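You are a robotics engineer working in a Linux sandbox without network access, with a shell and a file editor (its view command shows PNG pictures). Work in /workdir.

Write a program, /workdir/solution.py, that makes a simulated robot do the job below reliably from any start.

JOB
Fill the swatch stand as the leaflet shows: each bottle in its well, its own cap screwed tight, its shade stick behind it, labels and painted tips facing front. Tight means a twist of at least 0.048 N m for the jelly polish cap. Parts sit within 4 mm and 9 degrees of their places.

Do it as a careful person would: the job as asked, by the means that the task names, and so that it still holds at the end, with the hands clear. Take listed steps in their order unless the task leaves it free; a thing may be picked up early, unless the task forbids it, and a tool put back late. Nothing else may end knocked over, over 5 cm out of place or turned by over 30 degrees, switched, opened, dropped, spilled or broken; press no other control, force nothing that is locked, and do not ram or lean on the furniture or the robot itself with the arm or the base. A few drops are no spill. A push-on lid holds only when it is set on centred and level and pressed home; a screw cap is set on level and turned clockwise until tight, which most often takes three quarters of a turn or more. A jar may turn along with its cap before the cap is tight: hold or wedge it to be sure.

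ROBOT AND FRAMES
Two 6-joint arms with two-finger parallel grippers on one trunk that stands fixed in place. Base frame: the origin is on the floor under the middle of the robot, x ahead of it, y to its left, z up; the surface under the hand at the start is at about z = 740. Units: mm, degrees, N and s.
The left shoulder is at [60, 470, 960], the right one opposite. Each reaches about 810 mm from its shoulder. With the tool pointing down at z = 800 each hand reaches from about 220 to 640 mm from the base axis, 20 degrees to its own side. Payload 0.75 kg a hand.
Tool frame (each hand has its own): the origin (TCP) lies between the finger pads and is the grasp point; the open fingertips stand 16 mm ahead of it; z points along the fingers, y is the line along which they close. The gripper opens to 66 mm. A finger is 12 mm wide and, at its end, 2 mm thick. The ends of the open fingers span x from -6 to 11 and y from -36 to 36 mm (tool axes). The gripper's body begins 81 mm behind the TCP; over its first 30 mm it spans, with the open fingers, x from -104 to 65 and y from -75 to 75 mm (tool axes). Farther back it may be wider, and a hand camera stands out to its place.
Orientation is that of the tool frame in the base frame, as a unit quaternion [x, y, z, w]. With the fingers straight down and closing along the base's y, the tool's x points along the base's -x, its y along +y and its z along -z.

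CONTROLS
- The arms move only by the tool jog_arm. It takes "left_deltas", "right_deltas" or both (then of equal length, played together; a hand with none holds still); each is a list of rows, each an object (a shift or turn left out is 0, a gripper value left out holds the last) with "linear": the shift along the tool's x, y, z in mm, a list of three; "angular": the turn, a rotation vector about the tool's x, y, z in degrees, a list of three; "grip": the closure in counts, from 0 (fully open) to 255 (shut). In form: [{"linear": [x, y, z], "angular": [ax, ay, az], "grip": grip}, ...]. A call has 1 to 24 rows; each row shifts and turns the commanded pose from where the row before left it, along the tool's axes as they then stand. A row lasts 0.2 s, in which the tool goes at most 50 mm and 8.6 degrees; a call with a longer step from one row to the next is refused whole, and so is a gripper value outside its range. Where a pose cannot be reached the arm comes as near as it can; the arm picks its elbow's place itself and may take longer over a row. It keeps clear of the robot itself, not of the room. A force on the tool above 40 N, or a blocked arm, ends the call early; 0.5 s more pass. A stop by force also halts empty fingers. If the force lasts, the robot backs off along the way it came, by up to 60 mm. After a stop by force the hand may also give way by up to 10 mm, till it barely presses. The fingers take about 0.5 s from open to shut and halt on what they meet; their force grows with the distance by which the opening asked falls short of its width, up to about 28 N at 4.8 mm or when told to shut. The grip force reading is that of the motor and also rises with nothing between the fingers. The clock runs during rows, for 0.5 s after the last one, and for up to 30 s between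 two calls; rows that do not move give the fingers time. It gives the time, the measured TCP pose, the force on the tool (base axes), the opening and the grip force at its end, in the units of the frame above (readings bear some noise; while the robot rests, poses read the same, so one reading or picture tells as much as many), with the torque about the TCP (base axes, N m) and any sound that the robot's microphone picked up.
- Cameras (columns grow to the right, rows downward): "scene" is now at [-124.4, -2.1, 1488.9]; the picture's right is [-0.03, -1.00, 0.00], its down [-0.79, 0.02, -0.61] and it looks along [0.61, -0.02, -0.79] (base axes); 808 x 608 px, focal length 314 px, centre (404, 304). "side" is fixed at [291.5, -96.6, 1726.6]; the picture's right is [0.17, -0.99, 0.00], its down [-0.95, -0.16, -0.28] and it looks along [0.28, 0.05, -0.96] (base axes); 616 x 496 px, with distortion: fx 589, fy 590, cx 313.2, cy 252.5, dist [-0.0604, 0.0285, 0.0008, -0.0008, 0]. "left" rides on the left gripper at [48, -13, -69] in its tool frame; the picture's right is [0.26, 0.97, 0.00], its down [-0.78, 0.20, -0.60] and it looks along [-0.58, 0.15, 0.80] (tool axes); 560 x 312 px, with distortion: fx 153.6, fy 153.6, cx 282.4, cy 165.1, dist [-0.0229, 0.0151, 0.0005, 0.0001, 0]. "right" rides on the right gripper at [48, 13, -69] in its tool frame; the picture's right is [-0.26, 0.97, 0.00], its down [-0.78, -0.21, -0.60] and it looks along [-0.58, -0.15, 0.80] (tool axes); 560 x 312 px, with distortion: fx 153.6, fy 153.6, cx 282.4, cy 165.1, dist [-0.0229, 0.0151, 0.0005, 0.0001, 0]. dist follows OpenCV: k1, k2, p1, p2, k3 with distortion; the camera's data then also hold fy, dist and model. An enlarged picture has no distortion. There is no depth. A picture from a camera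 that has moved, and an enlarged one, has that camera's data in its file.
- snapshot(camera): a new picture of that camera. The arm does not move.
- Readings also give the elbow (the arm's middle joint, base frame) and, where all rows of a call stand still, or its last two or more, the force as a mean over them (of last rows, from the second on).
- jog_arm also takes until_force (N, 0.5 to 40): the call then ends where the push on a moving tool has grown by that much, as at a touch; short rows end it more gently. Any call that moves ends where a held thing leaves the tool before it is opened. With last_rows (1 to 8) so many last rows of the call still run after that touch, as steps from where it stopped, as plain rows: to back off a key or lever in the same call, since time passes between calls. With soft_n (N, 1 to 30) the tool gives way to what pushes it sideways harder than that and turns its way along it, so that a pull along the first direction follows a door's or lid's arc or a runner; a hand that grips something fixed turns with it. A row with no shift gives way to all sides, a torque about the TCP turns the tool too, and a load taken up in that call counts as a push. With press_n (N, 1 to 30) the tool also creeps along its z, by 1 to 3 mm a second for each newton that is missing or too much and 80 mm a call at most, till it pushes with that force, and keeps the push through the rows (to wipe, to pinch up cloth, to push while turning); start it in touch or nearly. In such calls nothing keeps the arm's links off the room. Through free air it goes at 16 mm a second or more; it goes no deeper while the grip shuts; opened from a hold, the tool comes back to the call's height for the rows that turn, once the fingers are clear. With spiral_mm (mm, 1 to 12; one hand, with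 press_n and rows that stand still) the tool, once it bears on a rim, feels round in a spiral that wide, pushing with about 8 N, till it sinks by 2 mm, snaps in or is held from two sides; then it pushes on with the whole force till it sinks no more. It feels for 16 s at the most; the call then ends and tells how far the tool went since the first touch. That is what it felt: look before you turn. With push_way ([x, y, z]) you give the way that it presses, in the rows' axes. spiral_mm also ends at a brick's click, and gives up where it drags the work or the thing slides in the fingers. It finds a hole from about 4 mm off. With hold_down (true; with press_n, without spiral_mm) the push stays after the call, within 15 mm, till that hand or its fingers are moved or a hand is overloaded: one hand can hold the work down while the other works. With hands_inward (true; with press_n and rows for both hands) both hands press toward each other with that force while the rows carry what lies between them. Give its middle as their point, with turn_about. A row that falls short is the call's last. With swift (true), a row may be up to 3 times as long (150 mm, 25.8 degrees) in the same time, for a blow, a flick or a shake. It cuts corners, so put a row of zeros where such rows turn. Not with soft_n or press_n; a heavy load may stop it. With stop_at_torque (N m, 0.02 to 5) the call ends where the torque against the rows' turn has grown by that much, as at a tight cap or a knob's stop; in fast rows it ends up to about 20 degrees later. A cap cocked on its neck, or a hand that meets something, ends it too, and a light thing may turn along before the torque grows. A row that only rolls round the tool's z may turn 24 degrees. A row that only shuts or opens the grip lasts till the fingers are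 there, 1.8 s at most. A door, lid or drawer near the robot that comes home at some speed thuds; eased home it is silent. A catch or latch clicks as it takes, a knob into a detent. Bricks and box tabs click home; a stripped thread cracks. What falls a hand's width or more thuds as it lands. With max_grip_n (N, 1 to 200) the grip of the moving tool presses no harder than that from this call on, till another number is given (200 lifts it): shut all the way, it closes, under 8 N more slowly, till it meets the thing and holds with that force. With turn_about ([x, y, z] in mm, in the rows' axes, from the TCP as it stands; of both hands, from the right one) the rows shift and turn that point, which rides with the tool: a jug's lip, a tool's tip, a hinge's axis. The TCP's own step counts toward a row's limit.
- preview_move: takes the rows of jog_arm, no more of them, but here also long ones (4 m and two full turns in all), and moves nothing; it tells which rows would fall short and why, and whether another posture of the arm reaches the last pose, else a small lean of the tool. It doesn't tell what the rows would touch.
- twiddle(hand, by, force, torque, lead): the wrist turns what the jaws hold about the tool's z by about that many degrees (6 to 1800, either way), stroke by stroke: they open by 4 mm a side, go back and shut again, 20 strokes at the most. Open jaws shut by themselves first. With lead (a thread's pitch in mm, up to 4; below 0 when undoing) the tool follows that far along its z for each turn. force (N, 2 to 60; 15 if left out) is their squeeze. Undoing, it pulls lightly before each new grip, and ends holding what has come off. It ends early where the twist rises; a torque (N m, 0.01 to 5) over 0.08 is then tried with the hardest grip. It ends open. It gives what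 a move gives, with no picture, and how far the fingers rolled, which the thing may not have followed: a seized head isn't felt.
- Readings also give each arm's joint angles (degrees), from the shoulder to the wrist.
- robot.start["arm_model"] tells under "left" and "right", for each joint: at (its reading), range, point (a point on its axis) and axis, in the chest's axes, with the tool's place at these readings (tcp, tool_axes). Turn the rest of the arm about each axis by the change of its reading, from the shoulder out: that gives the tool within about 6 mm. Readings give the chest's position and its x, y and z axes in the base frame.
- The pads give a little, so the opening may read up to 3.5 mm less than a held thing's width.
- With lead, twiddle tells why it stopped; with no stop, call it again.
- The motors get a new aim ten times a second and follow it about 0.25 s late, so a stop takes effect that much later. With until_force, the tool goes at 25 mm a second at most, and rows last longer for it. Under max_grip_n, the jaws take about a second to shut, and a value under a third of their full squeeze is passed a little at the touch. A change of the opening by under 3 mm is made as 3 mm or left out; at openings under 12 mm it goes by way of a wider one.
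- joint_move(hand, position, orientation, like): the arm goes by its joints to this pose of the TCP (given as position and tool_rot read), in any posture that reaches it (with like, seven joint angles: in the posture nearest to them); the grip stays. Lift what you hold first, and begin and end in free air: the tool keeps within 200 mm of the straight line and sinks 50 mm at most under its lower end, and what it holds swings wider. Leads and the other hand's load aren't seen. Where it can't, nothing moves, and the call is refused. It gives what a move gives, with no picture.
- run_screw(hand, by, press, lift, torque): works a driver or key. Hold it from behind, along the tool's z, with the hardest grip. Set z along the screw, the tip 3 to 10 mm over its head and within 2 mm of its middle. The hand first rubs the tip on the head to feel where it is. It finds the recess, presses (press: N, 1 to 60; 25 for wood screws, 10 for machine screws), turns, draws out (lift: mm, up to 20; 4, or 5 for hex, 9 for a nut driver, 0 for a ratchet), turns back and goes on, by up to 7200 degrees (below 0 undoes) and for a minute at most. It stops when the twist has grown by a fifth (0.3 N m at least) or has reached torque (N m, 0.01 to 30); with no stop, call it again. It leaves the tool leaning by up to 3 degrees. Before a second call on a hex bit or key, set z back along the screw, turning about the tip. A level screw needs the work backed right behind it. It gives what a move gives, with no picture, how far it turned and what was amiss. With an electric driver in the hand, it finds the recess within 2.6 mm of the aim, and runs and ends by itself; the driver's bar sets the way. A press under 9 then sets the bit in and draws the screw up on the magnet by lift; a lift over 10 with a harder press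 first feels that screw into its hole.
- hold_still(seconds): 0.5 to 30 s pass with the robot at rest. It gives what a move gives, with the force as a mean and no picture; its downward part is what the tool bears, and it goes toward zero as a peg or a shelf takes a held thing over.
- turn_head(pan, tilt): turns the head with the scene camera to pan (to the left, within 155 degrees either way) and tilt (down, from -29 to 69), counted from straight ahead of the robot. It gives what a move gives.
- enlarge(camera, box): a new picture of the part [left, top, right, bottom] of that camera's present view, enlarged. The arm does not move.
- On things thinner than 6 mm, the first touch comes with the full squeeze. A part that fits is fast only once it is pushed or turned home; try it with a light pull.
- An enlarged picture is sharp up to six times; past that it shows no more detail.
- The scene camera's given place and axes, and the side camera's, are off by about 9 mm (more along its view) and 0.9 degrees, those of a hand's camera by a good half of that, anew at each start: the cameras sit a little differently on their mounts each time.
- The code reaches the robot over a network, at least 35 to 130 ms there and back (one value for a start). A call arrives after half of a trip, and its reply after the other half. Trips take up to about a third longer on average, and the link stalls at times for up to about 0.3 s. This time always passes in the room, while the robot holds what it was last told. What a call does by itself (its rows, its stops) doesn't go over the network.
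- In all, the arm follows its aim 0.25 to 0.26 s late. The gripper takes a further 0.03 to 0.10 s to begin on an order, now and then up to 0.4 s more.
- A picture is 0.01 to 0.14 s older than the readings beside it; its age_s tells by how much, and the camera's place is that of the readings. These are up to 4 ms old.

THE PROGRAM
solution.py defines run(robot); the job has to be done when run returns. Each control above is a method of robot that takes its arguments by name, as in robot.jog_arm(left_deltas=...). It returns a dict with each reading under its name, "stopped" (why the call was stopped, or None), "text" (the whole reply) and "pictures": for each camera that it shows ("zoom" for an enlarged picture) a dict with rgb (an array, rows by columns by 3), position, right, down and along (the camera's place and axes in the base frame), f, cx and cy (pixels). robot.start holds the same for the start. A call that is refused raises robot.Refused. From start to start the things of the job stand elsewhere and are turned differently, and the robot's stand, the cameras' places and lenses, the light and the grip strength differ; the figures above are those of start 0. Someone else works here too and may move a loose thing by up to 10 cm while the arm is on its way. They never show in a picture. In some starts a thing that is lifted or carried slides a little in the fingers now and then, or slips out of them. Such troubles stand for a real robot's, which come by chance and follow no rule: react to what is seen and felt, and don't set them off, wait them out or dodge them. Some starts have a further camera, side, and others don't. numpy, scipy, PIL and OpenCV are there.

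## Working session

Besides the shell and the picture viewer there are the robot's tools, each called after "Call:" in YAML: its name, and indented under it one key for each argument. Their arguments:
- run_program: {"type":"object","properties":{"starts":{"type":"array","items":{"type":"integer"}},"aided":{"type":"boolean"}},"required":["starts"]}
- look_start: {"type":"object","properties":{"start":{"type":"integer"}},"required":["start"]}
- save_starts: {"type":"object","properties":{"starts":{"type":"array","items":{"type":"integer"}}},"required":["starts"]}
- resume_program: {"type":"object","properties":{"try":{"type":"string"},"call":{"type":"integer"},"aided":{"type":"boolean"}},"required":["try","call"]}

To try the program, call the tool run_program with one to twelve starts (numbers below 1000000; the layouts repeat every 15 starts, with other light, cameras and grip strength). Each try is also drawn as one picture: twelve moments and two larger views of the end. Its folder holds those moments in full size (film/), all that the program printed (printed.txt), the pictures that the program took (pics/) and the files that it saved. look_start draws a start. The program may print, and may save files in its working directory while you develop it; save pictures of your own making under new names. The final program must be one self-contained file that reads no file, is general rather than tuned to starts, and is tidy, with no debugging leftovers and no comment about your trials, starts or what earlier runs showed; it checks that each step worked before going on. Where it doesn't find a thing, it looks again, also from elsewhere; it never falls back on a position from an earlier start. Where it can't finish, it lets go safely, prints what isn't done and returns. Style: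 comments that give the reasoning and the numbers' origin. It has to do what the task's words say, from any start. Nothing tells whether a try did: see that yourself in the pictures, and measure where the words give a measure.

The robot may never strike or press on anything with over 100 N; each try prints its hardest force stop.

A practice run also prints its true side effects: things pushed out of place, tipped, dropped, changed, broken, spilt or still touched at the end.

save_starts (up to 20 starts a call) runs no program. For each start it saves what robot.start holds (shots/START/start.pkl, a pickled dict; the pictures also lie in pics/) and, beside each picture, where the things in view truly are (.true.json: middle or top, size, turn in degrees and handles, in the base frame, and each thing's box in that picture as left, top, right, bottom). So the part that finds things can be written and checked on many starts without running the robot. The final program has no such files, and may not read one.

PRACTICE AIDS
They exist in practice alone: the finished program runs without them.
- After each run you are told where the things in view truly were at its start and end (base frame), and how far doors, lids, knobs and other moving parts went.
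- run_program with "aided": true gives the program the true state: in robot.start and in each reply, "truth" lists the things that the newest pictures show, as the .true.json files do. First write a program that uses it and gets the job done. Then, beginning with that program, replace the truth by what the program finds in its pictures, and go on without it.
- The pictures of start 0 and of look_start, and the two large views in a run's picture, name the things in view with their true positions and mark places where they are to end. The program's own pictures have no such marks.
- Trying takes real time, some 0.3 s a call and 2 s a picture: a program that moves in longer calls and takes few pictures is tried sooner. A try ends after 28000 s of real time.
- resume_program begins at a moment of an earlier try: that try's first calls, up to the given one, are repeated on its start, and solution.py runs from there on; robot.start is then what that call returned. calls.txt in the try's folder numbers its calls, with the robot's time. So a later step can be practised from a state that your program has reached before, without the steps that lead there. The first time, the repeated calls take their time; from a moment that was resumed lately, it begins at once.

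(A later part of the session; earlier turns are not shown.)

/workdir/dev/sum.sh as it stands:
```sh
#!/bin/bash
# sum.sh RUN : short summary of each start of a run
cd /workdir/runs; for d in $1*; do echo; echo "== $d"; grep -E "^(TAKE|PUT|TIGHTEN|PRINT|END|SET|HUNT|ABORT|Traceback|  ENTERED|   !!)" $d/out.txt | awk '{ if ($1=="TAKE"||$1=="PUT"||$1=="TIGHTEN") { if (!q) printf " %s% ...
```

```bash
cd /workdir && dev/sum.sh 032 1; ls runs; grep -n "bottle 05" runs/032_start147/out.txt | head -20
```

```text
== 032_start143
 TAb1#38 PUb1#48(6) TAb2#61 PUb2#70 TAb2#82 PUb2#93(16) TAb3#116 PUb3#125 TAb3#136 PUb3#150(10)
PRINT Trying again, since bottle 03 Ice does not go all the way down.
 PUb3#173(7) TAb4#188 PUb4#200 TAb4#212 PUb4#223(8)
PRINT Trying again, since bottle 04 Blush does not go all the way down.
 PUb4#243(6) TAb5#257 PUb5#269 TAb5#280 PUb5#292(8) TAb6#307 PUb6#318 TAb6#329 PUb6#342(5) TAc1#354 PUc1#366(6)(5) TIc1#385 TAc2#467 PUc2#478(7)(5) TIc2#498 TAc3#577 PUc3#589(5)(5) TIc3#607 TAc4#687 PUc4#698(6)(5) TIc4#718 TAc5#781 PUc5#795(12)(13) TIc5#828 TAc6#893 PUc6#902(7)(11) TIc6#927 TAs1#997 PUs1#1008 TAs1#1021 PUs1#1034(8)
PRINT Trying again, since stick 01 Snow does not go all the way down.
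 PUs1#1058(8)
PRINT Trying again, since stick 01 Snow does not go all the way down.
 PUs1#1080 TAs1#1092 PUs1#1101(9) TAs2#1120 PUs2#1129(6) TAs3#1142 PUs3#1155(8) TAs4#1171 PUs4#1183 TAs4#1196 PUs4#1208(8) TAs5#1225 PUs5#1235 TAs5#1248 PUs5#1260(6) TAs6#1275 PUs6#1286(5)
PRINT The stand is filled and the caps are tight.

END #1303 clock 2586 real 4440 cpu 208 pics 346

== 032_start145
 TAb1#38 PUb1#50(6) TAb2#63 TAb2#66 PUb2#75(6) TAb3#89 PUb3#100 TAb3#111 PUb3#123(5) TAb4#135 PUb4#147 TAb4#159 PUb4#170(7) TAb5#184 PUb5#196 TAb5#208 PUb5#220(7) TAb6#235 PUb6#245 TAb6#256 PUb6#268(7) TAc1#282 PUc1#296(13)(13) TIc1#330 TAc2#399 PUc2#410(13)(11) TIc2#442 TAc3#525 PUc3#539(5)(7) TIc3#559 TAc4#639 PUc4#649(5)(8) TIc4#670 TAc5#740 PUc5#750(8)(5) TIc5#771 TAc6#841 PUc6#850(7)(6) TIc6#871 TAs1#939 PUs1#950 TAs1#963 PUs1#976(9)
PRINT Trying again, since stick 01 Snow does not go all the way down.
 PUs1#1001(61)
PRINT Trying again, since stick 01 Snow does not go in.
 PUs1#1074 TAs1#1087 PUs1#1098(39) TAs2#1147 PUs2#1156(11) TAs3#1175 PUs3#1190(8) TAs4#1206 PUs4#1218 TAs4#1231 PUs4#1243(22) TAs5#1274 PUs5#1284 TAs5#1297 PUs5#1309(9) TAs6#1328 PUs6#1337(13)
PRINT The stand is filled and the caps are tight.

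END #1362 clock 2620 real 4620 cpu 169 pics 334

== 032_start146
 TAb1#38 PUb1#48(6) TAb2#61 PUb2#70 TAb2#81 PUb2#94(16) TAb3#118 PUb3#129 TAb3#140 PUb3#154(5) TAb4#167 PUb4#178 TAb4#189 PUb4#200(5) TAb5#212 PUb5#224 TAb5#235 PUb5#249(6) TAb6#262 PUb6#273 TAb6#284 PUb6#295(6) TAc1#308 PUc1#319(6)(7) TIc1#340 TAc2#422 PUc2#434(5)(7) TIc2#454 TAc3#524 PUc3#536(8)(6) TIc3#558 TAc4#619 PUc4#629(6)(5) TIc4#647 TAc5#713 PUc5#723(6)(6) TIc5#743 TAc6#809 PUc6#819(6)(7) TIc6#839 TAs1#905
PRINT Trying again, since the fingers shut to 0 mm on stick 01 Snow, not to 10.
 TAs1#925 PUs1#936 TAs1#949 PUs1#962(5) TAs2#977 PUs2#986 TAs2#999 PUs2#1013(5) TAs3#1027 PUs3#1037(11) TAs4#1057 PUs4#1069 TAs4#1082 PUs4#1094(6) TAs5#1109 PUs5#1119 TAs5#1132 PUs5#1144(5) TAs6#1158 PUs6#1167(8)
PRINT The stand is filled and the caps are tight.

END #1188 clock 2327 real 3980 cpu 175 pics 315

== 032_start147
 TAb1#38 PUb1#48(54)
PRINT Trying again, since bottle 01 Snow does not go in.
 PUb1#114(10) TAb2#132 PUb2#141 TAb2#152 PUb2#161(11)
PRINT Trying again, since bottle 02 Coral does not go all the way down.
 PUb2#186(6) TAb3#200 PUb3#209 TAb3#220 PUb3#231(8) TAb4#246 PUb4#258 TAb4#269 PUb4#281(12) TAb5#300
PRINT Trying again, since bottle 05 Dusk is not where it was thought to be.
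 TAb5#318
PRINT Trying again, since bottle 05 Dusk is not where it was thought to be.
 TAb5#334
PRINT Trying again, since bottle 05 Dusk is not where it was thought to be.

ABORT

END #341 clock 622 real 1019 cpu 83 pics 117
002_start1
003_start0
004_start0
005_start17
005_start2
006_start2
006_start33
007_start2
008_start11
008_start2
008_start3
008_start8
009_start2
010_start2
011_start2
012_start2
013_start2
014_start17
014_start2
015_start100
015_start101
015_start102
015_start103
015_start104
015_start105
015_start106
015_start109
015_start110
015_start111
015_start112
015_start113
016_start120
016_start123
016_start128
016_start131
017_start120
017_start131
018_start120
018_start131
019_start131
020_start131
021_start100
021_start101
021_start102
021_start104
022_start100
022_start101
022_start102
023_start100
024_start143
024_start145
024_start146
024_start147
025_start145
025_start146
026_start145
027_start145
028_start145
029_start145
029_start146
029_start147
030_start145
030_start146
031_start145
031_start146
032_start143
032_start145
032_start146
032_start147
188:TAKE bottle 05 Dusk  #300 clock 540 real 923 cpu 64 stand [ 1.5  0.4 -0.2]
195:PRINT Trying again, since bottle 05 Dusk is not where it was thought to be.
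199:TAKE bottle 05 Dusk  #318 clock 573 real 963 cpu 71 stand [-0.   0.   0.1]
206:PRINT Trying again, since bottle 05 Dusk is not where it was thought to be.
210:TAKE bottle 05 Dusk  #334 clock 603 real 1001 cpu 79 stand [-0.   0.   0.1]
217:PRINT Trying again, since bottle 05 Dusk is not where it was thought to be.
```

```bash
cd /workdir && cut -c1-230 runs/032_start147/out.txt | head -150
```

```text
FIND #8 [0, 1, 2] b1:9[-11 235 -24   0   0  -3] b2:10[-56 172 -24   0   0 -35] b3:9[-11 280 -24   0   0   0] b4:9[-61 280 -24   0   0   0] b5:6[ -6 178 -24   0   0  88] b6:10[-61 235 -24   0   0   0] c1:8 c2:10 c3:10 c4:10 c5:9 c6
mount left 1.00 [ 0.3  1.4 -0.   0.1 -3.3 -0.9]
  cal 3 99786 [ 2.5 -5.8 -3.8 -8.  -2.8 -0.1] bias [ 0.1 -0.4 -0.8 -5.1 -1.9 -4. ] base [601.1 -34.2 782.6   0.1  -0.   -0.3] stand [-0.4  0.1 -0. ]
  cal 4 79.56 [-0.3 -0.2 -0.1 -2.1  0.  -1.3] bias [ 0.1 -0.  -0.7 -5.1 -2.5 -3.8] base [602.9 -35.6 780.    0.    0.   -0.2] stand [-0.3  0.2 -0. ]
  cal 5 8976. [-0.5  0.5  0.1 -0.3 -0.7  0.1] bias [ 0.1 -0.1 -0.5 -4.9 -2.4 -3.5] base [602.  -34.8 778.8   0.1  -0.   -0.1] stand [-0.2  0.1 -0. ]
  cal 6 99.6. [ 0.4 -0.3 -0.1  2.4  1.   0.9] bias [ 0.2  0.1 -0.9 -5.1 -2.2 -3.2] base [602.7 -35.3 778.2   0.1   0.    0.3] stand [-0.2  0.1 -0. ]
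mount right 1.00 [ 0.7  2.   0.6  3.5 -0.1 -7.5]
  cal 7 9996. [-0.6 -4.   1.3 -8.4 10.9  0.5] bias [ 0.1 -0.3 -0.5 -2.8 -2.  -0.5] base [596.2 -53.8 777.9   0.   -0.   -0. ] stand [-0.1  0.1 -0. ]
  cal 8 99966 [ 0.2 -0.3 -0.2 -0.9 -2.3 -0.4] bias [ 0.1 -0.4 -0.8 -2.7 -1.8 -0.7] base [596.2 -52.4 780.2   0.1  -0.    0.1] stand [-0.   0.2  0. ]
  cal 9 899.7 [ 0.8  0.3 -0.1 -0.4  1.7  0.3] bias [ 0.1 -0.5 -0.6 -2.4 -1.7 -0.4] base [595.2 -53.3 779.5   0.1   0.   -0.1] stand [0.  0.2 0. ]
  cal 10 999.6 [-0.3 -0.   0.1  0.9 -1.4  0.7] bias [ 0.1 -0.1 -1.  -2.5 -1.6 -0.3] base [596.6 -52.1 778.5   0.1  -0.   -0.2] stand [0.  0.1 0. ]
TAKE bottle 01 Snow  #38 clock 66 real 88 cpu 16 stand [0.  0.1 0. ]
 plan left tilt 36 res 14 elbow 85 [-11. 235. -24.  -0.  -0.  -3.]  cpu 0.1
  see 11 #41 kit 97.8. 1.4 0.83/0.77/0.27 d [ 0.   0.   0.8  0.3 -0.1  0. ] at [-10.6 235.1 -24.    0.    0.   -2.3] TRUE-est [ 0.1 -0.1 -0. ] y-90.0 t0
   nudge (-0.5 -0.9 1)
  see 12 #43 kit 97.9. 0.3 0.83/0.84 d [ 0.   0.   0.6  0.1 -0.1  0.1] at [-10.5 235.  -23.9   0.   -0.   -1.7] TRUE-est [ 0.  -0.  -0.1] y-90.0 t0
   nudge (0.6 0.3 -1)
  see 13 #45 kit ...8. 0.2 0.73/0.74 d [-0.1  0.   0.3 -0.  -0.   0.1] at [-10.6 235.  -23.8   0.1   0.   -1.5] TRUE-est [ 0.   0.  -0.2] y-90.0 t0
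  shut 21.70 20.00
  held 14 #48 kit 97.5. 3.0 0.62/0.65/0.44 d [-0.9  1.   0.6  1.2  0.9 -1.4] at [ -8.7 235.4   3.7   1.1   1.   -1. ] TRUE-est [-0.2 -1.8  1.3] y-90.0 t0
PUT bottle 01 Snow  #48 clock 82 real 109 cpu 18 stand [0.1 0.1 0. ]
 plan left tilt 37 res 22 elbow 50 [  0. 115. -13.   0.   0.   0.] final cpu 0.1
  held 15 #50 kit 99.7. 1.7 0.73/0.74/0.74 d [ 0.  -0.   0.  -1.2 -1.2 -0.2] at [ -2.4 111.7  23.3   0.3   0.2  -0.1] TRUE-est [ 0.8 -0.7 -0.3] y-90.0 t1
   nudge (-0.8 0.7 -0)
  held 16 #52 kit 99.7. 0.5 0.82 d [ 0.1  0.1  0.1  0.  -0.3  0.4] at [  0.3 114.6   5.1   0.5   0.    0.2] TRUE-est [ 1.  -0.6 -1.1] y-89.0 t1
   nudge (-1.0 0.1 -1) (0.1 -0.4 0) v(0.9 1.0 -1.3) v(0.9 0.7 -1.4)
  held 17 #57 kit 98.7. 0.3 0.73/0.73/0.63 d [ 0.1  0.1  0.2 -0.2 -0.1 -0.1] at [  0.8 115.7  -1.4   0.5  -0.3   0.2] TRUE-est [ 0.6  0.4 -0.6] y-90.0 t1
   nudge ^(1.7 -1.2 7.0) (0.3 -0.0 -1) v(0.2 -0.2 -1.4) v(0.2 -0.3 -1.3)
  held 18 #62 kit 97.7. 0.3 0.73/0.73/0.77 d [ 0.1 -0.1  0.2  0.2 -0.2  0.1] at [  0.9 114.6  -1.3   0.2  -0.2   0.1] TRUE-est [ 0.5  0.5 -0.7] y-90.0 t1
   nudge ^(3.8 -2.6 6.3) (-0.2 0.2 0) v(-2.1 0.1 -0.8) v(-1.8 0.5 -1.0)
  held 19 #67 kit 97.7. 0.3 0.76/0.74/0.59 d [-0.   0.1  0.2 -0.  -0.2 -0.2] at [ -1.1 115.2  -1.3   0.4  -0.1   0.3] TRUE-est [ 0.4  0.8 -0.7] y-90.0 t1
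   nudge ^(-0.3 -0.8 9.6) (-0.7 -0.9 1) (-1.0 0.3 1) (0.0 0.2 -0) v(3.0 -0.9 1.1) v(4.6 -1.7 1.2)
  held 20 #74 kit 99.7. 0.6 0.79/0.74/0.82 d [ 0.1 -0.   0.1  0.  -0.5 -0. ] at [  5.6 112.5   1.2   0.1   0.1   0.1] TRUE-est [-0.1  0.5 -1.2] y-90.0 t1
   nudge ^(6.6 -3.3 7.2) (0.8 -0.1 -1) v(1.4 -0.2 0.1) v(1.4 -0.5 0.1)
  held 21 #79 kit 98.8. 0.2 0.72/0.77/0.75 d [ 0.  -0.1  0.1 -0.2 -0.1  0.1] at [  1.8 114.1   0.2   0.3   0.1   0.4] TRUE-est [ 0.6  0.9 -1.2] y-90.0 t1
   nudge ^(2.4 -1.2 6.4) (0.2 0.6 0) v(0.7 1.7 0.0) v(0.9 0.9 -0.0)
  held 22 #84 kit 98.8. 0.3 0.76/0.73/0.75 d [ 0.  -0.   0.2 -0.1 -0.3 -0. ] at [  1.5 115.1  -0.1   0.3  -0.4   0.3] TRUE-est [ 0.9  1.1 -0.9] y-90.0 t1
   nudge ^(2.7 0.0 5.7) (-0.0 1.0 -0) (0.9 -0.4 1) (0.5 -1.1 -1) (-0.6 -0.2 -0) v(-0.6 -0.9 -0.9) v(-0.4 -0.6 -1.3)
  held 23 #92 kit 97.8. 0.6 0.71/0.69/0.65 d [-0.   0.   0.1 -0.  -0.4 -0.3] at [  0.2 113.3  -1.7   0.5  -0.1   0.2] TRUE-est [ 0.1  0.7 -1.3] y-91.0 t1
   nudge ^(2.4 -3.4 9.4) (-0.8 -0.4 -1) (0.4 0.7 0) v(-2.5 0.8 -0.7) v(-2.4 0.8 -0.9)
  held 24 #98 kit 97.9. 0.2 0.63/0.67/0.70 d [-0.1 -0.1  0.2  0.1 -0.2  0. ] at [ -1.5 114.8  -0.9   0.4  -0.3   0.6] TRUE-est [ 0.8  1.3 -1.1] y-90.0 t1
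   nudge ^(-0.1 0.2 6.7) (0.3 0.1 0) v(5.4 -0.6 1.6) v(6.1 -1.0 1.4)
  held 25 #103 kit 98.8. 0.5 0.75/0.83/0.84 d [ 0.1 -0.1  0.  -0.1 -0.4  0. ] at [  6.8 112.7   1.4   0.2  -0.2   0.2] TRUE-est [ 0.6  1.4 -1.4] y-91.0 t1
   nudge ^(8.9 -3.8 12.8)
  ENTERED 54
PRINT Trying again, since bottle 01 Snow does not go in.
RECOVER  #104 clock 183 real 324 cpu 23 stand [ 1.2 -0.8  0.2]
LOOK_ROUND  #108 clock 189 real 333 cpu 23 stand [ 1.2 -0.8  0.2]
FIND #114 [26, 27, 28] b2:10[-56 172 -24   0   0 -35] b3:9[-11 280 -24   0   0   0] b4:9[-61 280 -24   0   0   0] b5:6[ -6 178 -24   0   0  87] b6:10[-61 235 -24   0   0   1] c1:8 c2:10 c3:9 c4:10 c5:9 c6:9 s1:8 s2:9 s3:8 s4:9 s5:
PUT bottle 01 Snow  #114 clock 195 real 356 cpu 32 stand [-0.5  0.2  0. ]
 plan left tilt 37 res 24 elbow 52 [ -1. 115. -13.   0.   0.   0.] final cpu 0.1
  held 29 #117 kit 99.7. 4.6 0.71/0.75/0.73 d [ 0.1 -0.3 -0.1 -2.4 -3.8  0.7] at [ -3.  110.6  22.6  -0.   -0.   -0.1] TRUE-est [ 3.5  3.4 -2.6] y-91.0 t1
   nudge (-1.0 0.8 -1)
  held 30 #119 kit 99.7. 3.9 0.75/0.71/0.71 d [ 0.  -0.   0.2  1.7  3.3 -1.1] at [  1.1 118.3   3.3   0.1   0.    0.4] TRUE-est [ 1.4  0.7 -1.3] y-90.0 t1
   nudge (0.3 0.4 1) v(0.4 0.4 -1.5) v(0.4 0.1 -1.5)
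  held 31 #123 kit 98.7. 0.2 0.73/0.70/0.79 d [ 0.1  0.   0.1 -0.2 -0.   0.1] at [ -0.4 115.2  -1.4   0.5  -0.4   0.2] TRUE-est [ 1.7  0.9 -0.6] y-91.0 t1
   nudge ^(1.6 -1.4 6.2) (-0.3 -0.2 0) v(-0.6 0.5 -2.5)
  held 32 #127 kit 97.7. 0.2 0.68/0.66/0.67 d [ 0.  -0.   0.1  0.1 -0.2 -0.1] at [ -0.6 115.2  -2.6   0.4  -0.1   0. ] TRUE-est [ 0.9  0.8 -1.4] y-91.0 t0
  ENTERED 10
  lower [ 0.2  0.2 -0.1 -0.4 -0.2  2.4] at [ -0.3 114.7 -11.6]
  see 33 #131 kit 98.7. 4.4 0.89 d [ 0.2  0.1 -1.2 -0.1 -0.8  0.3] at [ -0.  114.1 -12.7   0.1  -0.2  -1.1] TRUE-est [ 1.5  0.9 -0.3] y-91.0 t0
TAKE bottle 02 Coral  #132 clock 234 real 430 cpu 35 stand [ 0.2 -0.4  0.1]
 plan left tilt 28 res 16 elbow 83 [-56. 172. -24.  -0.   0. -35.]  cpu 0.1
  see 34 #134 kit 96.7. 2.3 0.99 d [ 0.2 -0.1 -0.3  0.   0.   0. ] at [-56.1 172.1 -24.   -0.1  -0.1 -35.6] TRUE-est [ 0.6 -0.1 -0. ] y-127.0 t0
   nudge (-0.1 0.8 1)
  see 35 #136 kit 96.7. 1.3 1.00 d [ 0.1 -0.1 -0.1  0.2 -0.   0. ] at [-55.9 172.1 -24.   -0.2  -0.2 -35.7] TRUE-est [ 0.4 -0.  -0. ] y-127.0 t0
   nudge (-0.1 -0.1 0)
  see 36 #138 kit 97.9. 0.1 0.94 d [ 0.1  0.   0.1 -0.  -0.   0. ] at [-55.9 172.1 -23.9  -0.2  -0.3 -35.6] TRUE-est [ 0.4  0.  -0.1] y-127.0 t0
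  shut 21.70 20.00
  held 37 #141 kit 97.7. 2.3 0.92 d [ 0.2 -0.2 -0.4  0.3 -1.3  0.8] at [-54.6 169.    5.2  -0.6  -0.5 -35.7] TRUE-est [ 1.3  1.2 -0.2] y-127.0 t0
PUT bottle 02 Coral  #141 clock 249 real 451 cpu 36 stand [ 0.5 -0.5  0.1]
 plan left tilt 28 res 29 elbow 77 [-66. 162. -24.   0.   0.   0.]  cpu 0.1
  held 38 #143 kit 99.6. 2.0 0.86 d [ 0.2 -0.3  0.3 -0.4  2.  -0.4] at [-66.9 166.6  -4.4  -0.1  -0.3  -0.1] TRUE-est [ 1.4  0.5 -0.6] y-91.0 t0
   nudge (-0.2 0.3 1)
  held 39 #145 kit 99.6. 0.9 0.88 d [ 0.1  0.5  0.1 -0.5  0.2  0.7] at [-66.7 162.8 -15.8   0.6  -0.   -0.1] TRUE-est [ 1.   1.2 -0.2] y-91.0 t0
   nudge (-1.4 -0.9 0)
  held 40 #147 kit 99.6. 1.1 0.90 d [-0.   0.1  0.1  0.2  1.1 -0.3] at [-67.2 162.5 -21.2   0.1   0.1   0. ] TRUE-est [0.6 0.4 0.2] y-91.0 t0
  see 41 #151 kit 99.6. 0.5 1.00 d [ 0.2  0.  -1.   0.3  0.6 -0. ] at [-66.6 163.5 -24.    0.   -0.2  -0.9] TRUE-est [ 0.1 -0.4  0. ] y-91.0 t0
TAKE bottle 02 Coral  #152 clock 266 real 476 cpu 37 stand [-0.1 -0.5  0. ]
 plan left tilt 60 res 29 elbow 95 [-67. 164. -24.   0.  -0.  -1.]  cpu 0.1
  see 42 #154 kit 97.6. 2.5 0.95 d [-0.   0.   0.1  0.  -0.7  0. ] at [-66.6 162.8 -24.    0.   -0.2  -0.9] TRUE-est [ 0.1  0.2 -0. ] y-91.0 t0
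   nudge (-1.3 -1.3 -0)
  see 43 #156 kit 97.7. 0.7 0.78/0.77 d [ 0.1 -0.1  0.6 -0.1  0.1  0.2] at [-66.7 162.9 -23.8  -0.   -0.2  -0.3] TRUE-est [ 0.2  0.2 -0.2] y-91.0 t0
   nudge (-0.1 -0.2 0)
  see 44 #158 kit 75.7. 1.5 0.61/0.65 d [ 0.1  0.   1.  -0.9 -0.6 -0.1] at [-67.6 162.3 -23.9   0.   -0.3   0.7] TRUE-est [ 1.1  0.8 -0.1] y-91.0 t0
  shut 21.70 20.20
  held 45 #161 kit 98.8. 0.9 0.66/0.65/0.67 d [ 0.8  0.6  0.2 -0.4 -1.2  0.3] at [-66.8 160.    5.1   0.7  -0.9   1.1] TRUE-est [ 2.1  2.4 -0.1] y-91.0 t0
PUT bottle 02 Coral  #161 clock 283 real 501 cpu 39 stand [-1.8 -2.8 -0.9]
 plan left tilt 61 res 13 elbow 55 [ -1.  66. -13.   0.   0.  -1.] final cpu 0.1
  held 46 #163 kit .7.9. 0.6 0.69/0.72/0.74 d [ 0.3 -0.2  0.3  0.3  0.2 -0.6] at [-0.1 65.7 23.6  0.6 -0.3 -0.7] TRUE-est [ 1.4  0.4 -1.6] y-93.0 t1
   nudge (-0.6 0.1 -1)
  held 47 #165 kit .7.8. 0.8 0.66/0.67/0.70 d [ 0.  -0.2  0.1  0.   0.  -0.8] at [ 1.6 68.4  2.8  0.1 -0.  -0.1] TRUE-est [ 0.9  0.6 -0.8] y-92.0 t1
   nudge (0.1 -0.3 0) v(0.3 -1.1 -0.9) v(-0.3 -1.4 -1.4)
  held 48 #169 kit .7.9. 0.5 0.58/0.59/0.45 d [ 0.1 -0.   0.1  0.1 -0.  -0.4] at [ 0.5 67.8 -1.8  0.4 -0.1  0.2] TRUE-est [ 0.8  0.3 -0.2] y-92.0 t1
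   nudge ^(2.2 -4.8 8.3) (0.5 0.3 0) v(0.2 0.0 -1.3) v(0.0 -0.4 -1.8)
  held 49 #174 kit .7.8. 0.4 0.56/0.56/0.47 d [-0.1  0.   0.1 -0.   0.  -0.3] at [ 0.2 69.6 -2.1  0.  -0.1  0.3] TRUE-est [0.3 0.4 0.1] y-92.0 t1
  ENTERED 11
  lower [-0.3 -0.7 -0.1  1.4 -2.4 11.9] at [ 1.5 67.  -2.1]
  lower [-0.7 -1.2 -0.4  3.3 -3.3 15.9] at [ 3.5 66.1 -1.1]
PRINT Trying again, since bottle 02 Coral does not go all the way down.
RECOVER  #176 clock 310 real 562 cpu 42 stand [-0.   0.4 -0.1]
LOOK_ROUND  #180 clock 316 real 576 cpu 42 stand [-0.   0.4 -0.1]
FIND #186 [50, 51, 52] b1:20 b3:9[-11 280 -24   0   0   0] b4:9[-61 280 -24   0   0   0] b5:6[ -6 178 -24   0   0  87] b6:9[-61 235 -24   0   0   1] c1:8 c2:10 c3:9 c4:10 c5:9 c6:9 s1:8 s2:9 s3:8 s4:9 s5:8 s6:8 blocks [ 0.1 -0.   
PUT bottle 02 Coral  #186 clock 323 real 594 cpu 46 stand [-0.2  0.   0. ]
 plan left tilt 61 res 14 elbow 56 [ -0.  69. -13.   0.   0.   0.] final cpu 0.1
  held 53 #189 kit .6.6. 2.9 0.78/0.76/0.73 d [-0.  -0.6 -0.1 -2.2 -1.   0.9] at [-3.  68.1 22.7 -0.2  0.2 -0.1] TRUE-est [ 3.5  1.8 -1.7] y-92.0 t4
   nudge (-0.5 0.6 -0)
  held 54 #191 kit .7.8. 2.6 0.71/0.72/0.71 d [ 0.6 -0.1  0.3  1.5  1.4 -1.8] at [ 1.6 70.   3.   0.2 -0.5  0.3] TRUE-est [0.9 0.2 0. ] y-92.0 t4
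   nudge (0.5 0.2 -1) v(-0.0 0.2 -2.3) v(0.2 -0.3 -2.5)
  held 55 #195 kit .7.9. 0.4 0.58/0.62/0.59 d [ 0.1 -0.1  0.1  0.2  0.  -0.3] at [ 0.1 68.8 -2.8  0.2 -0.   0.2] TRUE-est [ 1.3  1.2 -0.2] y-92.0 t4
  ENTERED 6
  lower [-0.1 -0.1 -0.1  1.4 -0.5  1.8] at [  0.9  68.4 -12.2]
  see 56 #199 kit .7.8. 0.2 0.52/0.53 d [ 0.4 -0.  -1.3  0.2 -0.7  0.2] at [ -0.3  68.2 -12.8  -0.   -0.4  -1.3] TRUE-est [ 0.8  1.  -0.2] y-93.0 t0
TAKE bottle 03 Ice  #200 clock 352 real 652 cpu 49 stand [-0.4 -0.3 -0.1]
 plan left tilt 28 res 20 elbow 84 [-11. 280. -24.  -0.   0.  -0.]  cpu 0.1
  see 57 #202 kit 99.8. 0.6 0.97 d [ 0.1 -0.   0.1  0.  -0.   0. ] at [-10.8 280.2 -24.   -0.1  -0.   -0.3] TRUE-est [ 0.3 -0.2  0. ] y-90.0 t0
   nudge (0.6 0.6 1)
  see 58 #204 kit 9..9. 0.2 0.82/0.86 d [ 0. -0.  0.  0. -0.  0.] at [-10.7 280.2 -24.   -0.1  -0.1  -0.2] TRUE-est [ 0.3 -0.2 -0. ] y-90.0 t0
   nudge (-0.7 -0.7 -0)
  see 59 #206 kit 9..9. 0.4 0.75/0.76 d [ 0.   0.   0.2 -0.   0.   0.1] at [-10.7 280.2 -23.9  -0.1  -0.1  -0.1] TRUE-est [ 0.3 -0.2 -0.1] y-90.0 t0
  shut 21.30 21.80
  held 60 #209 kit 97.5. 0.2 0.87 d [-0.2 -0.9  0.2  1.   0.2  0.4] at [-10.1 280.1   5.5  -0.9   0.2   0.2] TRUE-est [ 0.9 -0.2  0.5] y-90.0 t0
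PUT bottle 03 Ice  #209 clock 367 real 671 cpu 50 stand [-0.4 -0.4 -0.2]
 plan left tilt 27 res 36 elbow 69 [-130.  107.  -32.    0.    0.   15.]  cpu 0.1
  held 61 #211 kit 98.5. 1.4 0.81 d [ 0.7 -0.3  0.1 -0.4  1.6  0.3] at [-131.   107.9   -9.7   -0.    -0.6   15.1] TRUE-est [0.5 1.3 0.7] y-75.0 t1
   nudge (-0.8 -1.2 0)
  held 62 #213 kit 98.4. 0.3 0.85 d [ 0.1  0.1  0.1 -0.1  0.3  0.2] at [-130.8  106.4  -24.5    0.3    0.    15.3] TRUE-est [1.2 0.6 0.5] y-75.0 t1
   nudge (0.1 0.3 -0)
  held 63 #215 kit 98.0. 0.2 0.80/0.87/0.84 d [ 0.   0.3  0.1 -0.1  0.2 -0.2] at [-129.9  107.9  -29.5    0.2    0.    15.1] TRUE-est [0.3 1.1 1.5] y-75.0 t1
  see 64 #219 kit 97.5. 0.8 0.89/0.89 d [ 0.1  0.   0.1 -1.2 -0.3 -0.1] at [-130.4  107.2  -32.1    0.    -0.1   15.3] TRUE-est [1.9 0.9 0.1] y-75.0 t0
TAKE bottle 03 Ice  #220 clock 385 real 699 cpu 51 stand [-0.3 -0.7 -0.2]
 plan right tilt 52 res 25 elbow 64 [-130.  107.  -32.    0.   -0.   15.]  cpu 0.1
  see 65 #224 kit 97.69 3.6 0.96 d [-0.1  0.  -0.3 -0.   0.2 -0. ] at [-130.4  107.4  -32.1    0.1   -0.1   15. ] TRUE-est [1.9 0.7 0.1] y-75.0 t0
   nudge (-0.1 0.4 -1)
  see 66 #226 kit 97.79 0.8 0.85 d [ 0.  -0.  -0.   0.2 -0.  -0.2] at [-130.2  107.3  -32.4    0.    -0.1   15. ] TRUE-est [1.7 0.7 0.4] y-75.0 t0
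   nudge (0.6 0.8 0)
  see 67 #228 kit 96.6. 3.0 0.69/0.73 d [ 0.1  0.  -0.2 -0.  -0.1 -0. ] at [-130.2  107.3  -32.4    0.1   -0.2   14.8] TRUE-est [1.7 0.8 0.4] y-75.0 t0
  shut 21.70 19.50
  held 68 #231 kit 97.8. 2.7 0.69/0.66/0.73 d [ 0.4  1.4 -0.9  0.3 -2.4  0.6] at [-128.8  103.8   -2.1    1.4   -0.6   13.6] TRUE-est [1.8 3.4 0.1] y-75.0 t0
PUT bottle 03 Ice  #231 clock 409 real 725 cpu 53 stand [-0.3 -0.4 -0.2]
 plan right tilt 53 res 5 elbow 44 [ -0.  23. -13.   0.   0.  -0.] final cpu 0.1
  held 69 #233 kit .8..9 2.8 0.69/0.72/0.76 d [-0.1  1.6  0.6 -0.3  2.8 -0.2] at [-1.7 24.1 17.5  2.4  0.5  0.4] TRUE-est [ 2.4  0.7 -1.5] y-89.0 t2
   nudge (-0.8 1.0 2)
  held 70 #235 kit .7..9 0.6 0.67/0.78/0.75 d [-1.4 -0.4 -0.6 -0.2 -0.3 -0.8] at [-0.2 24.4  6.  -0.3  1.  -0.7] TRUE-est [1.8 0.2 0. ] y-90.0 t3
   nudge (2.0 -0.6 0) (0.4 2.2 3) (-0.8 -0.9 -2) (0.6 0.2 2) v(-2.5 -0.5 -6.6)
  held 71 #241 kit .7..9 0.9 0.52/0.56/0.61 d [-0.1  0.5  0.   0.1  0.  -0.8] at [-2.3 22.1 -7.4  0.8  0.5  0. ] TRUE-est [ 1.6 -0.3  0.4] y-89.0 t3
  ENTERED 8
  lower [-0.1 -0.   0.4 -1.6 -0.1  1.6] at [ -1.6  22.3 -12.4]
  see 72 #245 kit .7..7 0.3 0.80/0.79 d [ 0.3  0.1 -0.3  0.1  0.1 -0.4] at [  0.1  22.5 -13.4   0.1  -0.3  -0.3] TRUE-est [0.4 0.6 0.4] y-89.0 t0
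TAKE bottle 04 Blush  #246 clock 438 real 779 cpu 56 stand [ 0.  -0.6  0.1]
```

```bash
cd /workdir && sed -n 186,225p runs/032_start147/out.txt | cut -c1-260; grep -l spiral dev/*.py src_old016/*; grep -l "press_n\|soft_n" dev/*.py src_old016/*
```

```text
  lower [ 0.1  0.2 -0.  -0.5  1.3  1.4] at [  0.4 -21.9 -12.6]
  see 89 #299 kit .79.8 0.2 0.68/0.73 d [-0.   0.  -1.8  0.5  1.  -0. ] at [  1.4 -22.1 -13.    0.    0.   -2.1] TRUE-est [ 0.1 -0.9  0. ] y-89.0 t0
TAKE bottle 05 Dusk  #300 clock 540 real 923 cpu 64 stand [ 1.5  0.4 -0.2]
 plan left tilt 44 res 17 elbow 51 [ -4. 178. -24.  -0.  -0.  87.]  cpu 0.1
  see 90 #305 kit 77968 4.3 0.68/0.72/0.39/0.23/0.34/0.27/0.19/0.21/0.39/0.23/0.34/0.27/0.19/0.21/0.40/0.41/0.26/0.26/0.23/0.20/0.26/0.29/0.24/0.41 d [ 0.  -0.1 -0.3  0.8 -0.9 -0. ] at [ -3.4 176.9 -24.1  -0.2  -0.   87.2] TRUE-est [-2.1  1.1  0.1] y-5.0 t0
   nudge (0.9 0.7 2)
  see 91 #307 kit 97659 1.1 0.61/0.60 d [ 0.  -0.   0.1  0.5 -1.2  0. ] at [ -2.9 175.8 -24.1  -0.2  -0.   87.2] TRUE-est [-2.6  2.3  0.1] y-5.0 t0
   nudge (0.4 -0.3 0)
  see 92 #309 kit 96659 1.2 0.26/0.27 d [ 0.   0.1  0.1  0.5 -0.1 -0. ] at [ -2.4 175.7 -24.1  -0.1  -0.   87.4] TRUE-est [-3.1  2.4  0.1] y-5.0 t0
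PRINT Trying again, since bottle 05 Dusk is not where it was thought to be.
RECOVER  #309 clock 561 real 946 cpu 68 stand [ 2.7 -2.2  0.1]
LOOK_ROUND  #312 clock 566 real 951 cpu 68 stand [ 2.7 -2.2  0.1]
FIND #318 [93, 94, 95] b1:20 b2:20 b3:20 b4:20 b5:6[ -6 178 -24   0   0  87] b6:9[-61 235 -24   0   0   1] c1:8 c2:10 c3:9 c4:10 c5:9 c6:9 s1:8 s2:8 s3:8 s4:9 s5:8 s6:8 blocks [ 0.2 -0.   0. ] [-0.   0.   0.1] [ 0.1 -0.3  0. ] [-0.1  0.1  0.1] [-2.1 -1.2  0.6]
TAKE bottle 05 Dusk  #318 clock 573 real 963 cpu 71 stand [-0.   0.   0.1]
 plan left tilt 36 res 22 elbow 72 [ -6. 178. -24.  -0.   0.  87.]  cpu 0.1
  see 96 #321 kit 97.6. 0.8 0.73/0.74/0.74/0.74/0.73/0.38/0.38/0.39/0.74/0.74/0.73/0.38/0.38/0.39/0.69/0.67/0.68/0.70/0.31/0.29/0.49/0.31/0.68/0.45/0.30/0.34 d [-0.   0.1  0.1 -0.1  0.1 -0. ] at [ -5.7 178.3 -24.1  -0.    0.   87.5] TRUE-est [ 0.2 -0.3  0.1] y
   nudge (-0.9 -0.7 0)
  see 97 #323 kit 96.6. 0.6 0.66/0.62 d [0.  0.  0.1 0.  0.  0.1] at [ -5.6 178.3 -24.   -0.   -0.   87.6] TRUE-est [ 0.2 -0.3  0. ] y-5.0 t0
   nudge (0.1 -0.8 0)
  see 98 #325 kit 97.6. 0.4 0.53/0.53 d [ 0. -0.  0.  0. -0. -0.] at [ -5.6 178.3 -24.   -0.   -0.   87.6] TRUE-est [ 0.1 -0.3  0. ] y-5.0 t0
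PRINT Trying again, since bottle 05 Dusk is not where it was thought to be.
RECOVER  #325 clock 591 real 983 cpu 75 stand [-0.  -0.1  0.1]
LOOK_ROUND  #329 clock 598 real 988 cpu 75 stand [-0.  -0.1  0.1]
FIND #334 [99, 100, 101] b1:20 b2:20 b3:20 b4:20 b5:6[ -6 178 -24   0   0  88] b6:10[-61 235 -24   0   0   1] c1:8 c2:10 c3:10 c4:10 c5:9 c6:9 s1:8 s2:9 s3:8 s4:9 s5:8 s6:9 blocks [ 0.2 -0.   0. ] [-0.   0.   0.1] [ 0.2 -0.2  0. ] [-0.1  0.1  0. ] [-1.5 -0.9  
TAKE bottle 05 Dusk  #334 clock 603 real 1001 cpu 79 stand [-0.   0.   0.1]
 plan left tilt 36 res 22 elbow 72 [ -6. 178. -24.  -0.  -0.  88.]  cpu 0.2
  see 102 #337 kit 98.7. 0.9 0.70/0.73/0.71/0.73/0.81/0.38/0.78/0.37/0.71/0.73/0.81/0.38/0.78/0.37/0.71/0.72/0.70/0.72/0.33/0.49/0.70/0.30/0.38/0.27/0.53/0.28 d [ 0.   0.   0.1 -0.   0.1 -0. ] at [ -5.6 178.3 -24.1  -0.   -0.   87.6] TRUE-est [ 0.1 -0.3  0.1] 
   nudge (0.1 -0.5 0)
  see 103 #339 kit 96.7. 0.6 0.65/0.65 d [0.  0.  0.1 0.  0.  0. ] at [ -5.6 178.3 -24.    0.   -0.1  87.7] TRUE-est [ 0.1 -0.3  0. ] y-5.0 t0
   nudge (-0.7 -0.3 1)
  see 104 #341 kit 97.6. 1.3 0.51/0.54 d [-0. -0. -0.  0.  0. -0.] at [ -5.6 178.3 -24.1   0.   -0.1  87.7] TRUE-est [ 0.1 -0.3  0.1] y-5.0 t0
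PRINT Trying again, since bottle 05 Dusk is not where it was thought to be.
ABORT
END #341 clock 622 real 1019 cpu 83 pics 117
```

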